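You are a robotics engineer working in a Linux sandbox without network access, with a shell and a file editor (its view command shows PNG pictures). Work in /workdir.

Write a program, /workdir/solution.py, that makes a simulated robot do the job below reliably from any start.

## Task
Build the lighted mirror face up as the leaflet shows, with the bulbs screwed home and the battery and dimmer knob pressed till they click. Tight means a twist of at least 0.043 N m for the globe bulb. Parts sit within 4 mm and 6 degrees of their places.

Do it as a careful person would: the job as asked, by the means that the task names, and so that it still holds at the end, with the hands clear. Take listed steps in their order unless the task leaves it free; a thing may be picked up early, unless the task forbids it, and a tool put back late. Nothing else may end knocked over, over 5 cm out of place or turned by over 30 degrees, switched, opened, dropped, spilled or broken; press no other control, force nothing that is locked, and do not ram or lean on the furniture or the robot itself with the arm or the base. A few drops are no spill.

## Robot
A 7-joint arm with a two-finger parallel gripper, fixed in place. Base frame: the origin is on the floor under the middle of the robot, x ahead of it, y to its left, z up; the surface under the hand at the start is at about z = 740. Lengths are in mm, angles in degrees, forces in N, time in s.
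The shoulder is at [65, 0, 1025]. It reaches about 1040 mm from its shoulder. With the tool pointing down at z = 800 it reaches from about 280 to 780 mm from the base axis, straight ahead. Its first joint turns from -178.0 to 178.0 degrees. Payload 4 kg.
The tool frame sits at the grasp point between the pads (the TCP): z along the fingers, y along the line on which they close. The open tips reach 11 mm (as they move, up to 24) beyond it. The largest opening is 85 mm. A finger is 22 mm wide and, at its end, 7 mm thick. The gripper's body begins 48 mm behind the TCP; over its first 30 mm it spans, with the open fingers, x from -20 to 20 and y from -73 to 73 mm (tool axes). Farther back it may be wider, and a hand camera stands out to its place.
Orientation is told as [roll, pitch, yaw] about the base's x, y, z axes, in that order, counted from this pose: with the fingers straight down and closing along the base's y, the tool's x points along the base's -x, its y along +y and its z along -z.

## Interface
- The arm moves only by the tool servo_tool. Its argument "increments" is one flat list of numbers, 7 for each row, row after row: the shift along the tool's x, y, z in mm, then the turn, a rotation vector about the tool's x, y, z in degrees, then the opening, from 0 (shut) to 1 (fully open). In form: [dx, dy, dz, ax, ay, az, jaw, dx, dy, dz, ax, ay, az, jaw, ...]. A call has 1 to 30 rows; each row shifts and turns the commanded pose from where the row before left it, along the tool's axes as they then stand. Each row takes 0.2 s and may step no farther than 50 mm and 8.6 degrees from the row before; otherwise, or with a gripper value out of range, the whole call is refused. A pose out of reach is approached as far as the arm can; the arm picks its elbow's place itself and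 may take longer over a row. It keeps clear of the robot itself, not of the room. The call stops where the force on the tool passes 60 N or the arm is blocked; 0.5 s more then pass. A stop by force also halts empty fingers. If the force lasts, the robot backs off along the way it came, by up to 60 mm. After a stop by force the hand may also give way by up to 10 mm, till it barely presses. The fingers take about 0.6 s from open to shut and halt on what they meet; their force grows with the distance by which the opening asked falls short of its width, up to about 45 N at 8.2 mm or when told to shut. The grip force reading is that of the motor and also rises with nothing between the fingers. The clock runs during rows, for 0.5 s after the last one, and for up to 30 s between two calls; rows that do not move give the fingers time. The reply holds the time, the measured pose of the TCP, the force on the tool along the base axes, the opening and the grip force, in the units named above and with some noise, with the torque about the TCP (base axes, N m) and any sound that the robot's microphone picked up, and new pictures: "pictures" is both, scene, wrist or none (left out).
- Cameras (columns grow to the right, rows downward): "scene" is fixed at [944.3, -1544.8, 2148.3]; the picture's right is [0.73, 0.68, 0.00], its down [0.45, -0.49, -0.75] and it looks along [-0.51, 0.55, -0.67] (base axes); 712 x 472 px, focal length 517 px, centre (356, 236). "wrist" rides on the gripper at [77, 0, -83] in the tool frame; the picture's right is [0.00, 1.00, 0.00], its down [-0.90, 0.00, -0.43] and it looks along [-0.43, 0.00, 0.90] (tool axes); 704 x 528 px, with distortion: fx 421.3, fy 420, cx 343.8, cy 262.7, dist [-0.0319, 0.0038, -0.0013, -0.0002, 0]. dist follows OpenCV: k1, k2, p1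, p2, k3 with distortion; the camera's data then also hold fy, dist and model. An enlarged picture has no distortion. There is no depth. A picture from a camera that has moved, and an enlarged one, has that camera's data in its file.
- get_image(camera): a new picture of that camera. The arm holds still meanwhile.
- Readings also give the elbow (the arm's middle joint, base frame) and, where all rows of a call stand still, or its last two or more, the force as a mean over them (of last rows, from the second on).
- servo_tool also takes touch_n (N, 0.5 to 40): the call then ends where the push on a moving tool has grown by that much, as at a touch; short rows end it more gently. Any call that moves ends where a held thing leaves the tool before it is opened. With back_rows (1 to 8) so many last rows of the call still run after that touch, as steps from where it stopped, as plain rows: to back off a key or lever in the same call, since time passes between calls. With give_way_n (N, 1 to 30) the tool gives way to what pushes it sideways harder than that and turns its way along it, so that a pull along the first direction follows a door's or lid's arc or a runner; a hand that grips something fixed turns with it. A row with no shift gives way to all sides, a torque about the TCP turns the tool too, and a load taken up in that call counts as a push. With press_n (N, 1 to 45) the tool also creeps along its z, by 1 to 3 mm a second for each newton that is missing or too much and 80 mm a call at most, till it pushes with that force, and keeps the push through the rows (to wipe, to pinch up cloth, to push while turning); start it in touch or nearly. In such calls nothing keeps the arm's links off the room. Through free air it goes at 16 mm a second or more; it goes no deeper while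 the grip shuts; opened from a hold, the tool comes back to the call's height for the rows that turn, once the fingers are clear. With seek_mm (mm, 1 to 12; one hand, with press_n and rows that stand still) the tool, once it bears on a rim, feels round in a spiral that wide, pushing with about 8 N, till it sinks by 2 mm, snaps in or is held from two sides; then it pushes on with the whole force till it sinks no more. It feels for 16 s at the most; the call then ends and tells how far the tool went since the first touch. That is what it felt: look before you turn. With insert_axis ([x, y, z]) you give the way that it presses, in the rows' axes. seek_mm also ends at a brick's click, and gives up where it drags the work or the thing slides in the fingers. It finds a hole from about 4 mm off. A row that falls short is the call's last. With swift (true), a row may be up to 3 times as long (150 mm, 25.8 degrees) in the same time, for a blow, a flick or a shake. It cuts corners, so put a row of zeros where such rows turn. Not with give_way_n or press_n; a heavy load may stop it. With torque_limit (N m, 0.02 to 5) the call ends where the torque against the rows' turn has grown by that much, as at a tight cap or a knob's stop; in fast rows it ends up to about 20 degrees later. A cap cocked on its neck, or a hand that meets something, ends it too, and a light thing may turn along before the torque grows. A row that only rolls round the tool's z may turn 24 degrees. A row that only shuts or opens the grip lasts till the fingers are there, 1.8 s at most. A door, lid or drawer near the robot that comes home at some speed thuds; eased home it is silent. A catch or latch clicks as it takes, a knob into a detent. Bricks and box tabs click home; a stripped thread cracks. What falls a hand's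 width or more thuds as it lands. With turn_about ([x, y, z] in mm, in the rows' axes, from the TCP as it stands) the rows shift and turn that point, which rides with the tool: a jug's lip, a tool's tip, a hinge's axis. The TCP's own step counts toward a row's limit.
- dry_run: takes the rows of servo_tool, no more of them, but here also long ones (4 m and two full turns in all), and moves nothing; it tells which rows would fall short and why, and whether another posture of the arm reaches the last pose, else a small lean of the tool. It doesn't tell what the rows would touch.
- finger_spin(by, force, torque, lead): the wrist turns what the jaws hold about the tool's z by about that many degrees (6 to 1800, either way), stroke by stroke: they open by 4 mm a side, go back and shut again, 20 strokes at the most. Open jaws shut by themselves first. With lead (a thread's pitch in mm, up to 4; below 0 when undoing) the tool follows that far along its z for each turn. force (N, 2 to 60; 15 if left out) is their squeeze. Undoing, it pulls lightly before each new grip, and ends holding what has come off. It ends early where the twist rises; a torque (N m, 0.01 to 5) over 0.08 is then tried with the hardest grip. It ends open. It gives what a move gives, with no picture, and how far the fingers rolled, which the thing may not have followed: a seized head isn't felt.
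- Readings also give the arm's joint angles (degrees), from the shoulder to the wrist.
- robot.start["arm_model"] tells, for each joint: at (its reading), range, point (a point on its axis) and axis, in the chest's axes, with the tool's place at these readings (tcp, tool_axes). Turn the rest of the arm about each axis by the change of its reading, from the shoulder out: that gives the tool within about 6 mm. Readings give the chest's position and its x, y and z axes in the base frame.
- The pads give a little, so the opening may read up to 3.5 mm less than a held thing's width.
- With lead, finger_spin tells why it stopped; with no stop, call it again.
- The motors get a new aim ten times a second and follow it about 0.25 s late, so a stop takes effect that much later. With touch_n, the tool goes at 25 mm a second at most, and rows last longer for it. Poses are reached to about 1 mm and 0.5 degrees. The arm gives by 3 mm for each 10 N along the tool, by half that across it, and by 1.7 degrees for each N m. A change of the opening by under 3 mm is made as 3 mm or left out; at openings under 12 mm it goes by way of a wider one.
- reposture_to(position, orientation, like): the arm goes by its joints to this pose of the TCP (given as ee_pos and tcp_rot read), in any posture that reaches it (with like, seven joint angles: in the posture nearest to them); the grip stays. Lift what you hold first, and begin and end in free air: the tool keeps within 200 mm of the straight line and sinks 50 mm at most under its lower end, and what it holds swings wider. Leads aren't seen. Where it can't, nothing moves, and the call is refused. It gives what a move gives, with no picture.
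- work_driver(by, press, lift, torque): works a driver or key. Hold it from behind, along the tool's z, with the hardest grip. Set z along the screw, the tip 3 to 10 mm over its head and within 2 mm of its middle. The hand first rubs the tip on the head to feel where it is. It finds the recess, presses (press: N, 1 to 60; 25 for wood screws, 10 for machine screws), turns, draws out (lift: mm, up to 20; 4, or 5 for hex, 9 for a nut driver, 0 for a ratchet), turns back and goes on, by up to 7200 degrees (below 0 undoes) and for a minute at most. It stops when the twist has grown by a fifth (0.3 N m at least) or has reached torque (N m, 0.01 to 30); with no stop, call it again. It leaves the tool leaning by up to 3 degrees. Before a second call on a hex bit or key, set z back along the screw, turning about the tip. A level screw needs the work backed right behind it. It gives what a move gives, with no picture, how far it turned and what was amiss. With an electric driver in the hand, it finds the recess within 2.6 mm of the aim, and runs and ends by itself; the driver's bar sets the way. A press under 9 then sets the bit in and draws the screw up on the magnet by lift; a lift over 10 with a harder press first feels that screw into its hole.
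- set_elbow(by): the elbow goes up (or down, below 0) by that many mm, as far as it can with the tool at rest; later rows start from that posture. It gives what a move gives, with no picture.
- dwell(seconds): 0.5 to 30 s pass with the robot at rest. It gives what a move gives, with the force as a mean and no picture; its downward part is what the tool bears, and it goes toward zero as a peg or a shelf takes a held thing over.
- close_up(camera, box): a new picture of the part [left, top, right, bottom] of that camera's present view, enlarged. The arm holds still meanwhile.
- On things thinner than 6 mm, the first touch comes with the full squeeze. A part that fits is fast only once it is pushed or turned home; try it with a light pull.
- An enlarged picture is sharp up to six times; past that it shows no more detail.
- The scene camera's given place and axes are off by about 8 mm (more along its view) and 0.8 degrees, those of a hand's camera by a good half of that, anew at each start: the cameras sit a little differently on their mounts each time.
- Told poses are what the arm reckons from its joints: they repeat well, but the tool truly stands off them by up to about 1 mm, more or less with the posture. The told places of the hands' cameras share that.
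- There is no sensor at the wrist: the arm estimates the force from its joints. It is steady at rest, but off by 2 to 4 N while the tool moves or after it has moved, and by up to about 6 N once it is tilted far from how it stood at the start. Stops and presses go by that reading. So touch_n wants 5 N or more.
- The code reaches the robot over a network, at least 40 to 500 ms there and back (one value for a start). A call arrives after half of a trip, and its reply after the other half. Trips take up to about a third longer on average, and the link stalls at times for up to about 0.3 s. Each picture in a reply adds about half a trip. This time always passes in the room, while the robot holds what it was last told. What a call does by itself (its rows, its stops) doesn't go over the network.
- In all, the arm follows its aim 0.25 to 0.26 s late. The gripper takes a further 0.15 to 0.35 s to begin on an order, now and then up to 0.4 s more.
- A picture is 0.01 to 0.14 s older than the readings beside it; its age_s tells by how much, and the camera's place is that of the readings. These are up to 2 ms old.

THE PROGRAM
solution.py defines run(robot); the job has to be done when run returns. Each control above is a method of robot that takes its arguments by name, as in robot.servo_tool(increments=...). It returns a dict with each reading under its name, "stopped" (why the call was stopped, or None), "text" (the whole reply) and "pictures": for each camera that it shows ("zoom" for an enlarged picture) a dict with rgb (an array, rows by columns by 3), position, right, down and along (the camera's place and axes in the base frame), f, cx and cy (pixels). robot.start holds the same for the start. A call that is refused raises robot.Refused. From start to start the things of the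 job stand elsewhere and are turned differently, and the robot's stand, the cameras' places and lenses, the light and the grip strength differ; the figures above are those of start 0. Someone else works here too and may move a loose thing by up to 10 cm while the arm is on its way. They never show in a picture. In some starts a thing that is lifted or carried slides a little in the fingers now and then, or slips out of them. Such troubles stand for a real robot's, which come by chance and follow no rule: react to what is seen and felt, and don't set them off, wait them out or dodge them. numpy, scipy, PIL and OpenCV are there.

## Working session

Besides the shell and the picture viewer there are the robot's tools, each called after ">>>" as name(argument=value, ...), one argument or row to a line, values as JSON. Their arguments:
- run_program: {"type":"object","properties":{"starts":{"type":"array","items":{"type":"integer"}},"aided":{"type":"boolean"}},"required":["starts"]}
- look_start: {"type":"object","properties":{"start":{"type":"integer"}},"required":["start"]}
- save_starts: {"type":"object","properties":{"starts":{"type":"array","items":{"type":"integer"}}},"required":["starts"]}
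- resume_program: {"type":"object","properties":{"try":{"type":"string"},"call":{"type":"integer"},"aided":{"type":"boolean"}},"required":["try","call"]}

Start 0 reads:
clock: 0.0
ee_pos: [87.7, 459.0, 1015.1]
tcp_rot: [0.1, 0.0, -0.1]
wrist_force: [0.0, 0.0, 0.0]
moment: [0.0, 0.0, 0.0]
grip_width: 85.2
gripper_force: 0.1
joint angles: [85.4, 22.1, -1.4, 84.5, 0.6, 73.3, 93.1]
elbow: [78.0, 158.0, 1415.1]
chest position: [-0.0, -0.1, 1025.0]
chest axes: [[1.0, 0.0, 0.0], [0.0, 1.0, 0.0], [0.0, 0.0, 1.0]]
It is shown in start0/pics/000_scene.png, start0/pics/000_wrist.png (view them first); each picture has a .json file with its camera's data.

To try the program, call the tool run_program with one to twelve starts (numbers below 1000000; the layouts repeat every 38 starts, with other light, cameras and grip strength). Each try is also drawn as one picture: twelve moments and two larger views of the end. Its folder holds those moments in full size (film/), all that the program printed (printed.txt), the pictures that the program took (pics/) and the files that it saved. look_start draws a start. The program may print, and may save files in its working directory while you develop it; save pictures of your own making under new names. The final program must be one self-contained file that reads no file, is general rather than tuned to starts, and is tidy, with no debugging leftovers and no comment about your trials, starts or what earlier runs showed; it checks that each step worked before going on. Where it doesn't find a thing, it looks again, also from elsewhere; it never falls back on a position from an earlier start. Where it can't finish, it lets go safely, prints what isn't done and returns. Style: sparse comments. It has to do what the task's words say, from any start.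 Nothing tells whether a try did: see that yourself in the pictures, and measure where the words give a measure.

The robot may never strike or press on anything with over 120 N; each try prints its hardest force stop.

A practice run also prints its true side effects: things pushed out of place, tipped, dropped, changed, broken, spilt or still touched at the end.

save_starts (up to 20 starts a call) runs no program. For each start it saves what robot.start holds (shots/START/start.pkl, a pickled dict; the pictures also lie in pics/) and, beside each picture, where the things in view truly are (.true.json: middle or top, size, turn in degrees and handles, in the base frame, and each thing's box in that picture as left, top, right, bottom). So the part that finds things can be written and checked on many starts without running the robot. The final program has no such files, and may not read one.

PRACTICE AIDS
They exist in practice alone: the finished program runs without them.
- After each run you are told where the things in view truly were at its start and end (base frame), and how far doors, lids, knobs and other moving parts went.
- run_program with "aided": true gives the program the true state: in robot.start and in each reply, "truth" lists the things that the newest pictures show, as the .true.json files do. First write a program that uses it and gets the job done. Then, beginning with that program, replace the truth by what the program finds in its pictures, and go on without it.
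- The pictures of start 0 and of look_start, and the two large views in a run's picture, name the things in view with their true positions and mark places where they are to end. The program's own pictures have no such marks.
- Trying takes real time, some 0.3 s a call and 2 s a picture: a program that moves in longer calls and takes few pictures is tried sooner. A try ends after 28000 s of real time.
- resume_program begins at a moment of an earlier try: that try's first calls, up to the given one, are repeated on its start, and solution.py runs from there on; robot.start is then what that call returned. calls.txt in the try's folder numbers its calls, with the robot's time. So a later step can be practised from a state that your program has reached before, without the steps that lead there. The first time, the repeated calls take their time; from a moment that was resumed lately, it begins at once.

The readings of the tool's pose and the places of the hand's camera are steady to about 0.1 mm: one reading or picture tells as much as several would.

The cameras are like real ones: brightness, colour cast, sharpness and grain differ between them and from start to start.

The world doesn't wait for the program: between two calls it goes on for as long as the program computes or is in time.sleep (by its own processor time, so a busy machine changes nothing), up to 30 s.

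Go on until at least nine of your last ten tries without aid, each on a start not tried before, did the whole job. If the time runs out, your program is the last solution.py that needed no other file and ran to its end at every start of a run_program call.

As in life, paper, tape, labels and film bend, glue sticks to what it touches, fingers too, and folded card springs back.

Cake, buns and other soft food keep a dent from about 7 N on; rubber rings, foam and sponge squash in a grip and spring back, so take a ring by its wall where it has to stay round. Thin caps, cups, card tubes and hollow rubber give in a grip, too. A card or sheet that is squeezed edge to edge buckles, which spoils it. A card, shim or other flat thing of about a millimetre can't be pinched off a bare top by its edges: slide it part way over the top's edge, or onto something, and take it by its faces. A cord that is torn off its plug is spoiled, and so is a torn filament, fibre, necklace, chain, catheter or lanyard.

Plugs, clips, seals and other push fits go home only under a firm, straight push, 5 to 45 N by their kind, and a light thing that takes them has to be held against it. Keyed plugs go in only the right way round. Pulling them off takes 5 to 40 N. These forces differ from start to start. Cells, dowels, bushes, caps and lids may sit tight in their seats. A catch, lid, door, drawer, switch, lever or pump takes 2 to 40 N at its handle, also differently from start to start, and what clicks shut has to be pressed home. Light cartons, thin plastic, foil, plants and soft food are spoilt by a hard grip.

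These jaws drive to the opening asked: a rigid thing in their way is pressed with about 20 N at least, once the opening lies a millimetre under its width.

```bash
cd /workdir; ls -laR . | head -50; cat start0/pics/*.json; nproc; free -g; python3 -c "import cv2, scipy, numpy; print(cv2.__version__, scipy.__version__, numpy.__version__)"
```

```text
.:
total 16
drwxr-xr-x  4 agent agent 4096 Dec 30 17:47 .
drwxr-xr-x 22 root  root  4096 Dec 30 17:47 ..
drwxr-xr-x  2 agent agent 4096 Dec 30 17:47 pics
drwxr-xr-x  3 agent agent 4096 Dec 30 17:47 start0

./pics:
total 8
drwxr-xr-x 2 agent agent 4096 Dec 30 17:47 .
drwxr-xr-x 4 agent agent 4096 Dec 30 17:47 ..

./start0:
total 12
drwxr-xr-x 3 agent agent 4096 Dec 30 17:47 .
drwxr-xr-x 4 agent agent 4096 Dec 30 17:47 ..
drwxr-xr-x 2 agent agent 4096 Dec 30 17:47 pics

./start0/pics:
total 988
drwxr-xr-x 2 agent agent   4096 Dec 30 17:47 .
drwxr-xr-x 3 agent agent   4096 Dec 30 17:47 ..
-rw-r--r-- 1 agent agent    194 Jan  1  1970 000_scene.json
-rw-r--r-- 1 agent agent 491143 Jan  1  1970 000_scene.png
-rw-r--r-- 1 agent agent    270 Jan  1  1970 000_wrist.json
-rw-r--r-- 1 agent agent 503184 Jan  1  1970 000_wrist.png
{"position": [944.3, -1544.8, 2148.3], "right": [0.733, 0.6802, 0.0], "down": [0.4537, -0.4889, -0.7451], "along": [-0.5068, 0.5462, -0.667], "f": 516.7, "cx": 356.0, "cy": 236.0, "age_s": 0.08}{"position": [11.2, 458.9, 1097.5], "right": [-0.0, 1.0, 0.0008], "down": [0.9026, -0.0003, 0.4304], "along": [0.4304, 0.0008, -0.9026], "f": 421.3, "cx": 343.8, "cy": 262.7, "fy": 420.0, "dist": [-0.0319, 0.0038, -0.0013, -0.0002, 0], "model": "radial", "age_s": 0.089}2
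               total        used        free      shared  buff/cache   available
Mem:               3           0           3           0           0           3
Swap:              0           0           0
4.12.0 1.16.1 2.3.5
```

View /workdir/start0/pics/000_scene.png

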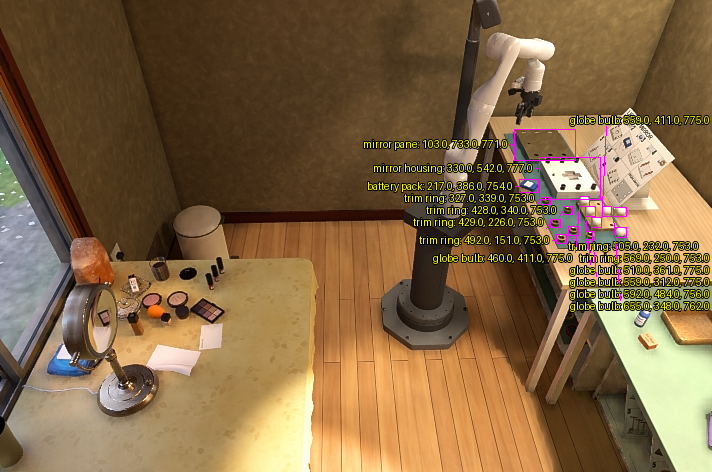

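View /workdir/start0/pics/000_wrist.png

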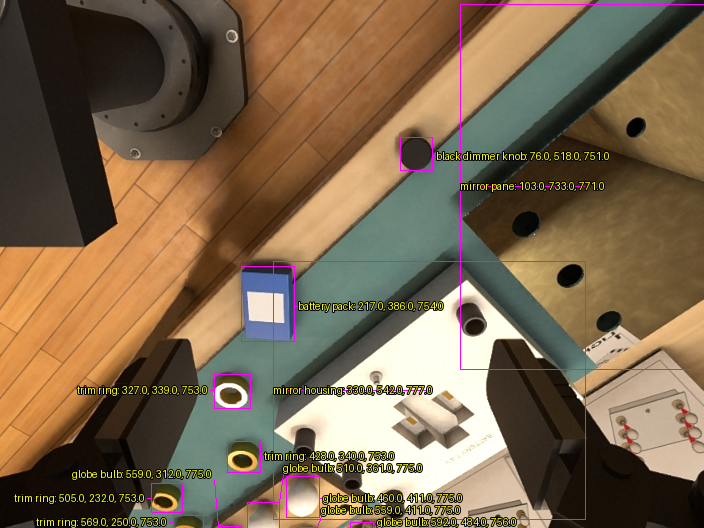

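>>> save_starts(
  starts=[0,1,2,3,4,5,6,7,8,9,10,11,12,13,14,15,16,17,18,19],
)

```text
shots/0: start.pkl, pics/000_scene.true.json, pics/000_wrist.true.json
shots/1: start.pkl, pics/000_scene.true.json, pics/000_wrist.true.json
shots/2: start.pkl, pics/000_scene.true.json, pics/000_wrist.true.json
shots/3: start.pkl, pics/000_scene.true.json, pics/000_wrist.true.json
shots/4: start.pkl, pics/000_scene.true.json, pics/000_wrist.true.json
shots/5: start.pkl, pics/000_scene.true.json, pics/000_wrist.true.json
shots/6: start.pkl, pics/000_scene.true.json, pics/000_wrist.true.json
shots/7: start.pkl, pics/000_scene.true.json, pics/000_wrist.true.json
shots/8: start.pkl, pics/000_scene.true.json, pics/000_wrist.true.json
shots/9: start.pkl, pics/000_scene.true.json, pics/000_wrist.true.json
shots/10: start.pkl, pics/000_scene.true.json, pics/000_wrist.true.json
shots/11: start.pkl, pics/000_scene.true.json, pics/000_wrist.true.json
shots/12: start.pkl, pics/000_scene.true.json, pics/000_wrist.true.json
shots/13: start.pkl, pics/000_scene.true.json, pics/000_wrist.true.json
shots/14: start.pkl, pics/000_scene.true.json, pics/000_wrist.true.json
shots/15: start.pkl, pics/000_scene.true.json, pics/000_wrist.true.json
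shots/16: start.pkl, pics/000_scene.true.json, pics/000_wrist.true.json
shots/17: start.pkl, pics/000_scene.true.json, pics/000_wrist.true.json
shots/18: start.pkl, pics/000_scene.true.json, pics/000_wrist.true.json
shots/19: start.pkl, pics/000_scene.true.json, pics/000_wrist.true.json
```

>>> look_start(
  start=1,
)

```text
clock: 0.0
ee_pos: [416.8, 194.5, 1042.2]
tcp_rot: [0.0, 0.0, 0.0]
wrist_force: [0.0, 0.0, 0.0]
moment: [0.0, 0.0, 0.0]
grip_width: 85.3
gripper_force: 0.0
joint angles: [1.0, 17.8, -37.0, 89.9, 10.9, 76.0, 140.6]
elbow: [185.1, -3.9, 1427.1]
chest position: [0.1, -0.1, 1024.9]
chest axes: [[1.0, 0.0, 0.0], [0.0, 1.0, 0.0], [0.0, 0.0, 1.0]]
pictures: runs/002_start1/pics/000_scene.png, runs/002_start1/pics/000_wrist.png
```

```bash
cd /workdir; cat shots/0/pics/000_scene.true.json; echo; cat shots/0/pics/000_wrist.true.json; echo; python3 -c "
import pickle
s=pickle.load(open('shots/0/start.pkl','rb'))
for k,v in s.items():
    if k=='pictures':
        for c,p in v.items(): print(c,{a:(b if a!='rgb' else b.shape) for a,b in p.items()})
    else: print(k,v)
"
```

```text
{"time_s": 0.0, "things": [{"name": "mirror housing", "centre": [330.0, 542.0, 777.0], "size": [250.0, 190.0, 62.0], "yaw": -45.0, "tilt": 0, "foot_top_z": [746.0, 808.0], "box": [539, 157, 600, 199]}, {"name": "mirror pane", "centre": [103.0, 733.0, 771.0], "size": [280.0, 220.0, 3.0], "yaw": -45.0, "tilt": 0, "foot_top_z": [770.0, 773.0], "box": [514, 129, 575, 160]}, {"name": "trim ring", "centre": [492.0, 151.0, 753.0], "size": [35.0, 35.0, 14.0], "yaw": -11.0, "tilt": 0, "foot_top_z": [746.0, 760.0], "box": [556, 234, 566, 243]}, {"name": "trim ring", "centre": [428.0, 340.0, 753.0], "size": [35.0, 35.0, 14.0], "yaw": 18.0, "tilt": 0, "foot_top_z": [746.0, 760.0], "box": [563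, 206, 572, 214]}, {"name": "trim ring", "centre": [505.0, 232.0, 753.0], "size": [35.0, 35.0, 14.0], "yaw": 43.0, "tilt": 0, "foot_top_z": [746.0, 760.0], "box": [568, 226, 578, 235]}, {"name": "trim ring", "centre": [327.0, 339.0, 753.0], "size": [35.0, 35.0, 14.0], "yaw": -105.0, "tilt": 0, "foot_top_z": [746.0, 760.0], "box": [541, 197, 550, 204]}, {"name": "trim ring", "centre": [429.0, 226.0, 753.0], "size": [35.0, 35.0, 14.0], "yaw": -78.0, "tilt": 0, "foot_top_z": [746.0, 760.0], "box": [550, 219, 560, 227]}, {"name": "trim ring", "centre": [569.0, 250.0, 753.0], "size": [35.0, 35.0, 14.0], "yaw": -136.0, "tilt": 0, "foot_top_z": [746.0, 760.0], "box": [585, 231, 595, 239]}, {"name": "battery pack", "centre": [217.0, 386.0, 754.0], "size": [70.0, 45.0, 16.0], "yaw": 179.0, "tilt": 8, "foot_top_z": [740.0, 768.0], "box": [519, 179, 538, 192]}, {"name": "globe bulb", "centre": [460.0, 411.0, 775.0], "size": [38.0, 38.0, 54.0], "yaw": -45.0, "tilt": 0, "foot_top_z": [748.0, 802.0], "box": [579, 196, 589, 206]}, {"name": "globe bulb", "centre": [510.0, 361.0, 775.0], "size": [38.0, 38.0, 54.0], "yaw": -45.0, "tilt": 0, "foot_top_z": [748.0, 802.0], "box": [585, 206, 595, 216]}, {"name": "globe bulb", "centre": [559.0, 312.0, 775.0], "size": [38.0, 38.0, 54.0], "yaw": -45.0, "tilt": 0, "foot_top_z": [748.0, 802.0], "box": [591, 217, 601, 227]}, {"name": "globe bulb", "centre": [592.0, 484.0, 756.0], "size": [38.0, 38.0, 54.0], "yaw": 76.0, "tilt": 68, "foot_top_z": [725.0, 786.0], "box": [613, 207, 626, 216]}, {"name": "globe bulb", "centre": [559.0, 411.0, 775.0], "size": [38.0, 38.0, 54.0], "yaw": -45.0, "tilt": 0, "foot_top_z": [748.0, 802.0], "box": [602, 206, 611, 216]}, {"name": "globe bulb", "centre": [655.0, 348.0, 762.0], "size": [38.0, 38.0, 54.0], "yaw": 24.0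, "tilt": 68, "foot_top_z": [727.0, 796.0], "box": [615, 227, 626, 237]}, {"name": "black dimmer knob", "centre": [76.0, 518.0, 751.0], "size": [26.0, 26.0, 16.0], "yaw": -99.0, "tilt": 16, "foot_top_z": [739.0, 764.0]}]}
{"time_s": 0.0, "things": [{"name": "mirror housing", "centre": [330.0, 542.0, 777.0], "size": [250.0, 190.0, 62.0], "yaw": -45.0, "tilt": 0, "foot_top_z": [746.0, 808.0], "box": [273, 261, 585, 519]}, {"name": "mirror pane", "centre": [103.0, 733.0, 771.0], "size": [280.0, 220.0, 3.0], "yaw": -45.0, "tilt": 0, "foot_top_z": [770.0, 773.0], "box": [460, 4, 708, 369]}, {"name": "trim ring", "centre": [492.0, 151.0, 753.0], "size": [35.0, 35.0, 14.0], "yaw": -11.0, "tilt": 0, "foot_top_z": [746.0, 760.0]}, {"name": "trim ring", "centre": [428.0, 340.0, 753.0], "size": [35.0, 35.0, 14.0], "yaw": 18.0, "tilt": 0, "foot_top_z": [746.0, 760.0], "box": [227, 441, 260, 472]}, {"name": "trim ring", "centre": [505.0, 232.0, 753.0], "size": [35.0, 35.0, 14.0], "yaw": 43.0, "tilt": 0, "foot_top_z": [746.0, 760.0], "box": [151, 483, 182, 512]}, {"name": "trim ring", "centre": [327.0, 339.0, 753.0], "size": [35.0, 35.0, 14.0], "yaw": -105.0, "tilt": 0, "foot_top_z": [746.0, 760.0], "box": [214, 374, 250, 408]}, {"name": "trim ring", "centre": [429.0, 226.0, 753.0], "size": [35.0, 35.0, 14.0], "yaw": -78.0, "tilt": 0, "foot_top_z": [746.0, 760.0]}, {"name": "trim ring", "centre": [569.0, 250.0, 753.0], "size": [35.0, 35.0, 14.0], "yaw": -136.0, "tilt": 0, "foot_top_z": [746.0, 760.0], "box": [173, 515, 203, 535]}, {"name": "battery pack", "centre": [217.0, 386.0, 754.0], "size": [70.0, 45.0, 16.0], "yaw": 179.0, "tilt": 8, "foot_top_z": [740.0, 768.0], "box": [241, 266, 294, 341]}, {"name": "globe bulb", "centre": [460.0, 411.0, 775.0], "size": [38.0, 38.0, 54.0], "yaw":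 -45.0, "tilt": 0, "foot_top_z": [748.0, 802.0], "box": [286, 476, 319, 517]}, {"name": "globe bulb", "centre": [510.0, 361.0, 775.0], "size": [38.0, 38.0, 54.0], "yaw": -45.0, "tilt": 0, "foot_top_z": [748.0, 802.0], "box": [247, 502, 279, 536]}, {"name": "globe bulb", "centre": [559.0, 312.0, 775.0], "size": [38.0, 38.0, 54.0], "yaw": -45.0, "tilt": 0, "foot_top_z": [748.0, 802.0], "box": [218, 526, 241, 536]}, {"name": "globe bulb", "centre": [592.0, 484.0, 756.0], "size": [38.0, 38.0, 54.0], "yaw": 76.0, "tilt": 68, "foot_top_z": [725.0, 786.0], "box": [350, 522, 373, 536]}, {"name": "globe bulb", "centre": [559.0, 411.0, 775.0], "size": [38.0, 38.0, 54.0], "yaw": -45.0, "tilt": 0, "foot_top_z": [748.0, 802.0], "box": [296, 527, 317, 536]}, {"name": "globe bulb", "centre": [655.0, 348.0, 762.0], "size": [38.0, 38.0, 54.0], "yaw": 24.0, "tilt": 68, "foot_top_z": [727.0, 796.0]}, {"name": "black dimmer knob", "centre": [76.0, 518.0, 751.0], "size": [26.0, 26.0, 16.0], "yaw": -99.0, "tilt": 16, "foot_top_z": [739.0, 764.0], "box": [400, 137, 432, 170]}]}
stopped None
text clock: 0.0
ee_pos: [87.7, 459.0, 1015.1]
tcp_rot: [0.1, 0.0, -0.1]
wrist_force: [0.0, 0.0, 0.0]
moment: [0.0, 0.0, 0.0]
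grip_width: 85.2
gripper_force: 0.1
joint angles: [85.4, 22.1, -1.4, 84.5, 0.6, 73.3, 93.1]
elbow: [78.0, 158.0, 1415.1]
chest position: [-0.0, -0.1, 1025.0]
chest axes: [[1.0, 0.0, 0.0], [0.0, 1.0, 0.0], [0.0, 0.0, 1.0]]
clock 0.0
ee_pos [87.7, 459.0, 1015.1]
tcp_rot [0.1, 0.0, -0.1]
wrist_force [0.0, 0.0, 0.0]
moment [0.0, 0.0, 0.0]
grip_width 85.2
gripper_force 0.1
joint angles [85.4, 22.1, -1.4, 84.5, 0.6, 73.3, 93.1]
elbow [78.0, 158.0, 1415.1]
chest position [-0.0, -0.1, 1025.0]
chest axes [[1.0, 0.0, 0.0], [0.0, 1.0, 0.0], [0.0, 0.0, 1.0]]
scene {'position': array([  944.3, -1544.8,  2148.3]), 'right': array([0.733 , 0.6802, 0.    ]), 'down': array([ 0.4537, -0.4889, -0.7451]), 'along': array([-0.5068,  0.5462, -0.667 ]), 'f': 516.7, 'cx': 356.0, 'cy': 236.0, 'age_s': 0.08, 'rgb': (472, 712, 3)}
wrist {'position': array([  11.2,  458.9, 1097.5]), 'right': array([-0.e+00,  1.e+00,  8.e-04]), 'down': array([ 9.026e-01, -3.000e-04,  4.304e-01]), 'along': array([ 4.304e-01,  8.000e-04, -9.026e-01]), 'f': 421.3, 'cx': 343.8, 'cy': 262.7, 'fy': 420.0, 'dist': array([-0.0319,  0.0038, -0.0013, -0.0002,  0.    ]), 'model': 'radial', 'age_s': 0.089, 'rgb': (528, 704, 3)}
arm_model {'at': [85.42, 22.14, -1.41, 84.48, 0.57, 73.33, 93.05], 'range': [[-175.0, 175.0], [-126.0, 126.0], [-175.0, 175.0], [2.0, 145.0], [-175.0, 175.0], [-117.0, 117.0], [-175.0, 175.0]], 'point': [[60.0, 0.0, -128.4], [65.4, -0.4, 0.0], [78.0, 78.1, 194.9], [78.0, 157.5, 389.8], [82.5, 357.3, 330.3], [87.8, 458.7, 300.0], [87.7, 458.8, 132.5]], 'axis': [[0.0, 0.0, 1.0], [-0.9968, 0.0798, 0.0], [-0.0301, -0.3757, -0.9263], [-0.9983, 0.0571, 0.0092], [-0.0521, -0.9569, 0.2859], [-0.9985, 0.0543, -0.0003], [-0.0004, -0.0009, 1.0]], 'slides': [False, False, False, False, False, False, False], 'tcp': [87.8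, 459.0, -9.5], 'tool_axes': [[-1.0, 0.001, -0.0004], [0.001, 1.0, 0.0009], [0.0004, 0.0009, -1.0]]}
```

View /workdir/runs/002_start1/pics/000_scene.png

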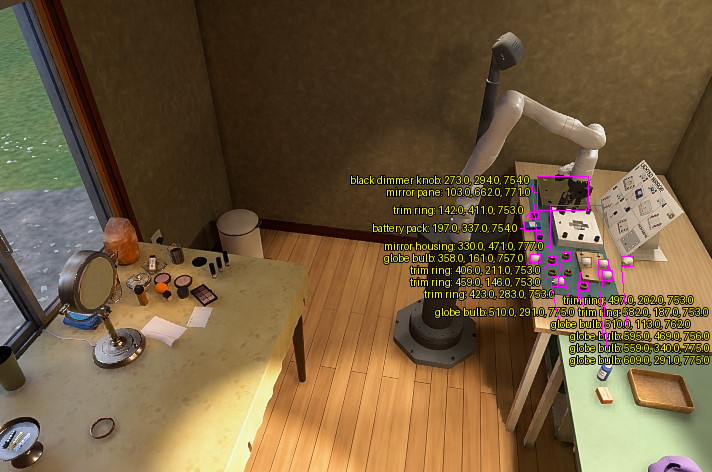

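View /workdir/runs/002_start1/pics/000_wrist.png

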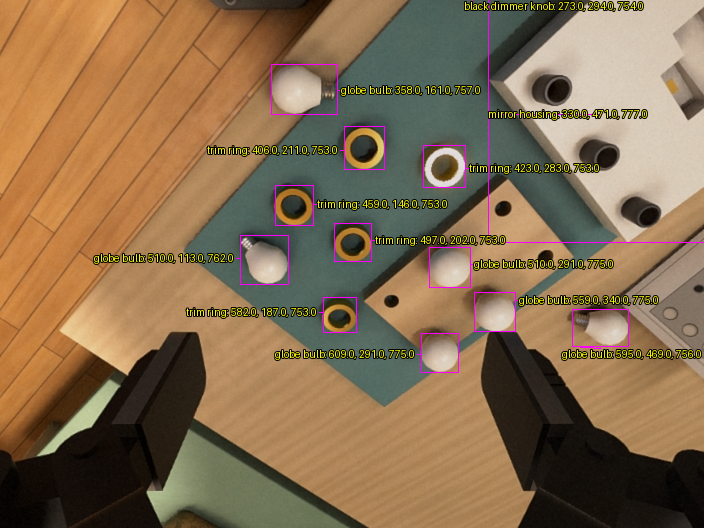

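>>> save_starts(
  starts=[20,21,22,23,24,25,26,27,28,29,30,31,32,33,34,35,36,37,38,39],
)

```text
shots/20: start.pkl, pics/000_scene.true.json, pics/000_wrist.true.json
shots/21: start.pkl, pics/000_scene.true.json, pics/000_wrist.true.json
shots/22: start.pkl, pics/000_scene.true.json, pics/000_wrist.true.json
shots/23: start.pkl, pics/000_scene.true.json, pics/000_wrist.true.json
shots/24: start.pkl, pics/000_scene.true.json, pics/000_wrist.true.json
shots/25: start.pkl, pics/000_scene.true.json, pics/000_wrist.true.json
shots/26: start.pkl, pics/000_scene.true.json, pics/000_wrist.true.json
shots/27: start.pkl, pics/000_scene.true.json, pics/000_wrist.true.json
shots/28: start.pkl, pics/000_scene.true.json, pics/000_wrist.true.json
shots/29: start.pkl, pics/000_scene.true.json, pics/000_wrist.true.json
shots/30: start.pkl, pics/000_scene.true.json, pics/000_wrist.true.json
shots/31: start.pkl, pics/000_scene.true.json, pics/000_wrist.true.json
shots/32: start.pkl, pics/000_scene.true.json, pics/000_wrist.true.json
shots/33: start.pkl, pics/000_scene.true.json, pics/000_wrist.true.json
shots/34: start.pkl, pics/000_scene.true.json, pics/000_wrist.true.json
shots/35: start.pkl, pics/000_scene.true.json, pics/000_wrist.true.json
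shots/36: start.pkl, pics/000_scene.true.json, pics/000_wrist.true.json
shots/37: start.pkl, pics/000_scene.true.json, pics/000_wrist.true.json
shots/38: start.pkl, pics/000_scene.true.json, pics/000_wrist.true.json
shots/39: start.pkl, pics/000_scene.true.json, pics/000_wrist.true.json
```

```bash
cd /workdir; cat > summ.py <<'E'
import json,pickle,sys,numpy as np
for s in map(int,sys.argv[1:]):
    st=pickle.load(open(f'shots/{s}/start.pkl','rb'))
    T={}
    for c in ('scene','wrist'):
        for t in json.load(open(f'shots/{s}/pics/000_{c}.true.json'))['things']:
            T[(t['name'],tuple(t['centre']))]=t
    print('START',s,st['ee_pos'],st['tcp_rot'],st['joint angles'],st['chest position'])
    for k in sorted(T):
        t=T[k]; print('   ',t['name'],t['centre'],t['size'],'yaw',t['yaw'],'tilt',t['tilt'], {a:b for a,b in t.items() if a not in('name','centre','size','yaw','tilt','box','foot_top_z')})
E
python3 summ.py 1 2 3 4 5 6 7 8
```

```text
START 1 [416.8, 194.5, 1042.2] [0.0, 0.0, 0.0] [1.0, 17.8, -37.0, 89.9, 10.9, 76.0, 140.6] [0.1, -0.1, 1024.9]
    battery pack [197.0, 337.0, 754.0] [70.0, 45.0, 16.0] yaw -131.0 tilt 9 {}
    black dimmer knob [273.0, 294.0, 754.0] [26.0, 26.0, 16.0] yaw -179.0 tilt 0 {}
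    globe bulb [358.0, 161.0, 757.0] [38.0, 38.0, 54.0] yaw 135.0 tilt 80 {}
    globe bulb [510.0, 113.0, 762.0] [38.0, 38.0, 54.0] yaw -105.0 tilt 68 {}
    globe bulb [510.0, 291.0, 775.0] [38.0, 38.0, 54.0] yaw -45.0 tilt 0 {}
    globe bulb [559.0, 340.0, 775.0] [38.0, 38.0, 54.0] yaw -45.0 tilt 0 {}
    globe bulb [595.0, 469.0, 756.0] [38.0, 38.0, 54.0] yaw -171.0 tilt 68 {}
    globe bulb [609.0, 291.0, 775.0] [38.0, 38.0, 54.0] yaw -45.0 tilt 0 {}
    mirror housing [330.0, 471.0, 777.0] [250.0, 190.0, 62.0] yaw -45.0 tilt 0 {}
    mirror pane [103.0, 662.0, 771.0] [280.0, 220.0, 3.0] yaw -45.0 tilt 0 {}
    trim ring [142.0, 411.0, 753.0] [35.0, 35.0, 14.0] yaw 89.0 tilt 0 {}
    trim ring [406.0, 211.0, 753.0] [35.0, 35.0, 14.0] yaw -158.0 tilt 0 {}
    trim ring [423.0, 283.0, 753.0] [35.0, 35.0, 14.0] yaw -57.0 tilt 0 {}
    trim ring [459.0, 146.0, 753.0] [35.0, 35.0, 14.0] yaw -45.0 tilt 0 {}
    trim ring [497.0, 202.0, 753.0] [35.0, 35.0, 14.0] yaw 126.0 tilt 0 {}
    trim ring [582.0, 187.0, 753.0] [35.0, 35.0, 14.0] yaw -147.0 tilt 0 {}
START 2 [44.0, 457.6, 1025.7] [0.0, 0.0, 0.1] [91.1, 21.6, -1.1, 83.4, 0.5, 75.1, 87.9] [-0.1, 0.1, 1024.9]
    battery pack [334.0, 280.0, 754.0] [70.0, 45.0, 16.0] yaw -122.0 tilt 0 {}
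    black dimmer knob [131.0, 513.0, 754.0] [26.0, 26.0, 16.0] yaw 4.0 tilt 0 {}
    globe bulb [424.0, 364.0, 762.0] [38.0, 38.0, 54.0] yaw -135.0 tilt 68 {}
    globe bulb [487.0, 202.0, 762.0] [38.0, 38.0, 54.0] yaw 122.0 tilt 68 {}
    globe bulb [595.0, 276.0, 775.0] [38.0, 38.0, 54.0] yaw -45.0 tilt 0 {}
    globe bulb [595.0, 375.0, 775.0] [38.0, 38.0, 54.0] yaw -45.0 tilt 0 {}
    globe bulb [644.0, 326.0, 775.0] [38.0, 38.0, 54.0] yaw -45.0 tilt 0 {}
    globe bulb [701.0, 389.0, 756.0] [38.0, 38.0, 54.0] yaw -64.0 tilt 68 {}
    mirror housing [365.0, 506.0, 777.0] [250.0, 190.0, 62.0] yaw -45.0 tilt 0 {}
    mirror pane [139.0, 697.0, 771.0] [280.0, 220.0, 3.0] yaw -45.0 tilt 0 {}
    trim ring [397.0, 242.0, 753.0] [35.0, 35.0, 14.0] yaw 48.0 tilt 0 {}
    trim ring [434.0, 149.0, 747.0] [35.0, 35.0, 14.0] yaw 71.0 tilt 0 {}
    trim ring [494.0, 278.0, 753.0] [35.0, 35.0, 14.0] yaw -45.0 tilt 0 {}
    trim ring [543.0, 157.0, 753.0] [35.0, 35.0, 14.0] yaw -136.0 tilt 0 {}
    trim ring [573.0, 221.0, 753.0] [35.0, 35.0, 14.0] yaw 122.0 tilt 0 {}
    trim ring [671.0, 233.0, 753.0] [35.0, 35.0, 14.0] yaw 86.0 tilt 0 {}
START 3 [210.2, 455.0, 1024.0] [0.1, -0.1, 0.0] [75.3, 24.2, 5.7, 79.7, -2.4, 76.1, 110.4] [0.0, -0.1, 1024.8]
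    battery pack [200.0, 354.0, 754.0] [70.0, 45.0, 16.0] yaw -172.0 tilt 0 {}
    black dimmer knob [154.0, 420.0, 754.0] [26.0, 26.0, 16.0] yaw -17.0 tilt 0 {}
    globe bulb [401.0, 208.0, 762.0] [38.0, 38.0, 54.0] yaw -69.0 tilt 68 {}
    globe bulb [502.0, 50.0, 761.0] [38.0, 38.0, 54.0] yaw -176.0 tilt 64 {}
    globe bulb [545.0, 255.0, 775.0] [38.0, 38.0, 54.0] yaw -44.0 tilt 0 {}
    globe bulb [545.0, 354.0, 775.0] [38.0, 38.0, 54.0] yaw -45.0 tilt 0 {}
    globe bulb [595.0, 206.0, 775.0] [38.0, 38.0, 54.0] yaw -45.0 tilt 0 {}
    globe bulb [696.0, 373.0, 756.0] [38.0, 38.0, 54.0] yaw 161.0 tilt 68 {}
    mirror housing [365.0, 436.0, 777.0] [250.0, 190.0, 62.0] yaw -45.0 tilt 0 {}
    mirror pane [139.0, 626.0, 771.0] [280.0, 220.0, 3.0] yaw -45.0 tilt 0 {}
    trim ring [322.0, 195.0, 750.0] [35.0, 35.0, 14.0] yaw 14.0 tilt 11 {}
    trim ring [436.0, 127.0, 753.0] [35.0, 35.0, 14.0] yaw -44.0 tilt 0 {}
    trim ring [494.0, 111.0, 753.0] [35.0, 35.0, 14.0] yaw -45.0 tilt 0 {}
    trim ring [494.0, 207.0, 753.0] [35.0, 35.0, 14.0] yaw -45.0 tilt 0 {}
    trim ring [602.0, 84.0, 753.0] [35.0, 35.0, 14.0] yaw 176.0 tilt 0 {}
    trim ring [622.0, 156.0, 753.0] [35.0, 35.0, 14.0] yaw 121.0 tilt 0 {}
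START 4 [421.7, 318.2, 1071.2] [0.0, 0.0, 0.0] [39.4, 23.7, -2.9, 71.7, 1.2, 84.6, 137.8] [0.1, -0.1, 1024.8]
    battery pack [356.0, 318.0, 754.0] [70.0, 45.0, 16.0] yaw 1.0 tilt 8 {}
    globe bulb [616.0, 326.0, 775.0] [38.0, 38.0, 54.0] yaw -45.0 tilt 0 {}
    globe bulb [616.0, 425.0, 775.0] [38.0, 38.0, 54.0] yaw -45.0 tilt 0 {}
    globe bulb [660.0, 177.0, 762.0] [38.0, 38.0, 54.0] yaw -129.0 tilt 68 {}
    globe bulb [665.0, 276.0, 775.0] [38.0, 38.0, 54.0] yaw -45.0 tilt 0 {}
    globe bulb [715.0, 326.0, 775.0] [38.0, 38.0, 54.0] yaw -45.0 tilt 0 {}
    globe bulb [716.0, 431.0, 756.0] [38.0, 38.0, 54.0] yaw 53.0 tilt 68 {}
    mirror housing [436.0, 506.0, 777.0] [250.0, 190.0, 62.0] yaw -45.0 tilt 0 {}
    mirror pane [209.0, 697.0, 771.0] [280.0, 220.0, 3.0] yaw -45.0 tilt 0 {}
    project board [411.0, 482.0, 755.0] [880.0, 300.0, 30.0] yaw -45.0 tilt 0 {}
    trim ring [451.0, 257.0, 753.0] [35.0, 35.0, 14.0] yaw -102.0 tilt 0 {}
    trim ring [517.0, 230.0, 753.0] [35.0, 35.0, 14.0] yaw -45.0 tilt 0 {}
    trim ring [565.0, 182.0, 753.0] [35.0, 35.0, 14.0] yaw -45.0 tilt 0 {}
    trim ring [565.0, 278.0, 753.0] [35.0, 35.0, 14.0] yaw -45.0 tilt 0 {}
    trim ring [575.0, 97.0, 752.0] [35.0, 35.0, 14.0] yaw -77.0 tilt 17 {}
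    trim ring [617.0, 246.0, 753.0] [35.0, 35.0, 14.0] yaw 23.0 tilt 0 {}
START 5 [218.3, 389.1, 1076.3] [0.0, 0.0, 0.0] [66.7, 15.0, -1.3, 83.3, 0.4, 81.7, 112.0] [0.1, 0.1, 1024.7]
    battery pack [175.0, 566.0, 754.0] [70.0, 45.0, 16.0] yaw -110.0 tilt 0 {}
    globe bulb [430.0, 418.0, 762.0] [38.0, 38.0, 54.0] yaw -175.0 tilt 68 {}
    globe bulb [540.0, 513.0, 775.0] [38.0, 38.0, 54.0] yaw -45.0 tilt 0 {}
    globe bulb [541.0, 414.0, 775.0] [38.0, 38.0, 54.0] yaw -45.0 tilt 0 {}
    globe bulb [563.0, 326.0, 763.0] [38.0, 38.0, 54.0] yaw 134.0 tilt 80 {}
    globe bulb [590.0, 464.0, 775.0] [38.0, 38.0, 54.0] yaw -45.0 tilt 0 {}
    globe bulb [664.0, 381.0, 762.0] [38.0, 38.0, 54.0] yaw -143.0 tilt 68 {}
    mirror housing [360.0, 594.0, 777.0] [250.0, 190.0, 62.0] yaw -45.0 tilt 0 {}
    mirror pane [133.0, 785.0, 771.0] [280.0, 220.0, 3.0] yaw -45.0 tilt 0 {}
    project board [335.0, 569.0, 755.0] [880.0, 300.0, 30.0] yaw -45.0 tilt 0 {}
    trim ring [201.0, 488.0, 753.0] [35.0, 35.0, 14.0] yaw -37.0 tilt 20 {}
    trim ring [374.0, 280.0, 747.0] [35.0, 35.0, 14.0] yaw -109.0 tilt 0 {}
    trim ring [451.0, 326.0, 753.0] [35.0, 35.0, 14.0] yaw 45.0 tilt 0 {}
    trim ring [477.0, 259.0, 753.0] [35.0, 35.0, 14.0] yaw -32.0 tilt 0 {}
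    trim ring [495.0, 380.0, 753.0] [35.0, 35.0, 14.0] yaw -73.0 tilt 0 {}
    trim ring [544.0, 252.0, 753.0] [35.0, 35.0, 14.0] yaw -133.0 tilt 0 {}
START 6 [451.8, 86.0, 1107.0] [0.0, -0.1, -0.1] [-30.0, 21.8, -62.9, 80.3, 19.4, 89.4, 148.6] [-0.0, -0.0, 1024.8]
    battery pack [342.0, 395.0, 754.0] [70.0, 45.0, 16.0] yaw 118.0 tilt 0 {}
    globe bulb [531.0, 411.0, 775.0] [38.0, 38.0, 54.0] yaw -45.0 tilt 0 {}
    globe bulb [581.0, 361.0, 775.0] [38.0, 38.0, 54.0] yaw -45.0 tilt 0 {}
    globe bulb [630.0, 411.0, 775.0] [38.0, 38.0, 54.0] yaw -45.0 tilt 0 {}
    globe bulb [637.0, 232.0, 762.0] [38.0, 38.0, 54.0] yaw -13.0 tilt 68 {}
    globe bulb [716.0, 322.0, 763.0] [38.0, 38.0, 54.0] yaw -60.0 tilt 80 {}
    globe bulb [736.0, 422.0, 756.0] [38.0, 38.0, 54.0] yaw 43.0 tilt 68 {}
    mirror housing [400.0, 542.0, 777.0] [250.0, 190.0, 62.0] yaw -45.0 tilt 0 {}
    mirror pane [174.0, 733.0, 771.0] [280.0, 220.0, 3.0] yaw -45.0 tilt 0 {}
    trim ring [421.0, 289.0, 753.0] [35.0, 35.0, 14.0] yaw 103.0 tilt 0 {}
    trim ring [482.0, 361.0, 753.0] [35.0, 35.0, 14.0] yaw -45.0 tilt 0 {}
    trim ring [508.0, 263.0, 753.0] [35.0, 35.0, 14.0] yaw -42.0 tilt 0 {}
    trim ring [530.0, 217.0, 753.0] [35.0, 35.0, 14.0] yaw -45.0 tilt 0 {}
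    trim ring [584.0, 194.0, 753.0] [35.0, 35.0, 14.0] yaw 156.0 tilt 0 {}
    trim ring [599.0, 286.0, 753.0] [35.0, 35.0, 14.0] yaw 162.0 tilt 0 {}
START 7 [232.3, 350.3, 1039.6] [0.0, 0.0, 0.0] [61.9, 12.2, -2.1, 93.9, 0.5, 73.8, 115.9] [-0.1, 0.1, 1024.7]
    battery pack [225.0, 379.0, 754.0] [70.0, 45.0, 16.0] yaw 15.0 tilt 0 {}
    black dimmer knob [145.0, 459.0, 754.0] [26.0, 26.0, 16.0] yaw -64.0 tilt 0 {}
    globe bulb [516.0, 347.0, 775.0] [38.0, 38.0, 54.0] yaw -44.0 tilt 0 {}
    globe bulb [566.0, 299.0, 775.0] [38.0, 38.0, 54.0] yaw -44.0 tilt 0 {}
    globe bulb [645.0, 225.0, 766.0] [38.0, 38.0, 54.0] yaw -101.0 tilt 100 {}
    globe bulb [665.0, 300.0, 775.0] [38.0, 38.0, 54.0] yaw -44.0 tilt 0 {}
    globe bulb [671.0, 378.0, 765.0] [38.0, 38.0, 54.0] yaw 23.0 tilt 139 {}
    globe bulb [758.0, 337.0, 756.0] [38.0, 38.0, 54.0] yaw 19.0 tilt 68 {}
    mirror housing [383.0, 476.0, 777.0] [250.0, 190.0, 62.0] yaw -44.0 tilt 0 {}
    mirror pane [154.0, 663.0, 771.0] [280.0, 220.0, 3.0] yaw -44.0 tilt 0 {}
    trim ring [370.0, 296.0, 753.0] [35.0, 35.0, 14.0] yaw 24.0 tilt 0 {}
    trim ring [469.0, 201.0, 753.0] [35.0, 35.0, 14.0] yaw -44.0 tilt 0 {}
    trim ring [489.0, 94.0, 750.0] [35.0, 35.0, 14.0] yaw -22.0 tilt 11 {}
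    trim ring [512.0, 270.0, 753.0] [35.0, 35.0, 14.0] yaw 149.0 tilt 0 {}
    trim ring [518.0, 154.0, 753.0] [35.0, 35.0, 14.0] yaw -44.0 tilt 0 {}
    trim ring [577.0, 190.0, 753.0] [35.0, 35.0, 14.0] yaw 125.0 tilt 0 {}
START 8 [392.6, 351.7, 1012.4] [0.1, -0.1, 0.1] [46.1, 25.4, -0.4, 79.9, 0.1, 74.6, 133.6] [-0.0, 0.2, 1024.6]
    battery pack [229.0, 361.0, 752.0] [70.0, 45.0, 16.0] yaw -49.0 tilt 10 {}
    black dimmer knob [319.0, 344.0, 754.0] [26.0, 26.0, 16.0] yaw -49.0 tilt 0 {}
    globe bulb [460.0, 411.0, 775.0] [38.0, 38.0, 54.0] yaw -45.0 tilt 0 {}
    globe bulb [510.0, 361.0, 775.0] [38.0, 38.0, 54.0] yaw -45.0 tilt 0 {}
    globe bulb [559.0, 411.0, 775.0] [38.0, 38.0, 54.0] yaw -45.0 tilt 0 {}
    globe bulb [573.0, 271.0, 766.0] [38.0, 38.0, 54.0] yaw -93.0 tilt 100 {}
    globe bulb [669.0, 296.0, 762.0] [38.0, 38.0, 54.0] yaw -88.0 tilt 68 {}
    globe bulb [676.0, 427.0, 756.0] [38.0, 38.0, 54.0] yaw -16.0 tilt 68 {}
    mirror housing [330.0, 542.0, 777.0] [250.0, 190.0, 62.0] yaw -45.0 tilt 0 {}
    mirror pane [103.0, 733.0, 771.0] [280.0, 220.0, 3.0] yaw -45.0 tilt 0 {}
    trim ring [167.0, 485.0, 753.0] [35.0, 35.0, 14.0] yaw -56.0 tilt 0 {}
    trim ring [375.0, 216.0, 750.0] [35.0, 35.0, 14.0] yaw 3.0 tilt 12 {}
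    trim ring [411.0, 265.0, 753.0] [35.0, 35.0, 14.0] yaw -45.0 tilt 0 {}
    trim ring [438.0, 320.0, 753.0] [35.0, 35.0, 14.0] yaw -112.0 tilt 0 {}
    trim ring [459.0, 217.0, 753.0] [35.0, 35.0, 14.0] yaw -45.0 tilt 0 {}
    trim ring [515.0, 197.0, 753.0] [35.0, 35.0, 14.0] yaw -64.0 tilt 0 {}
```

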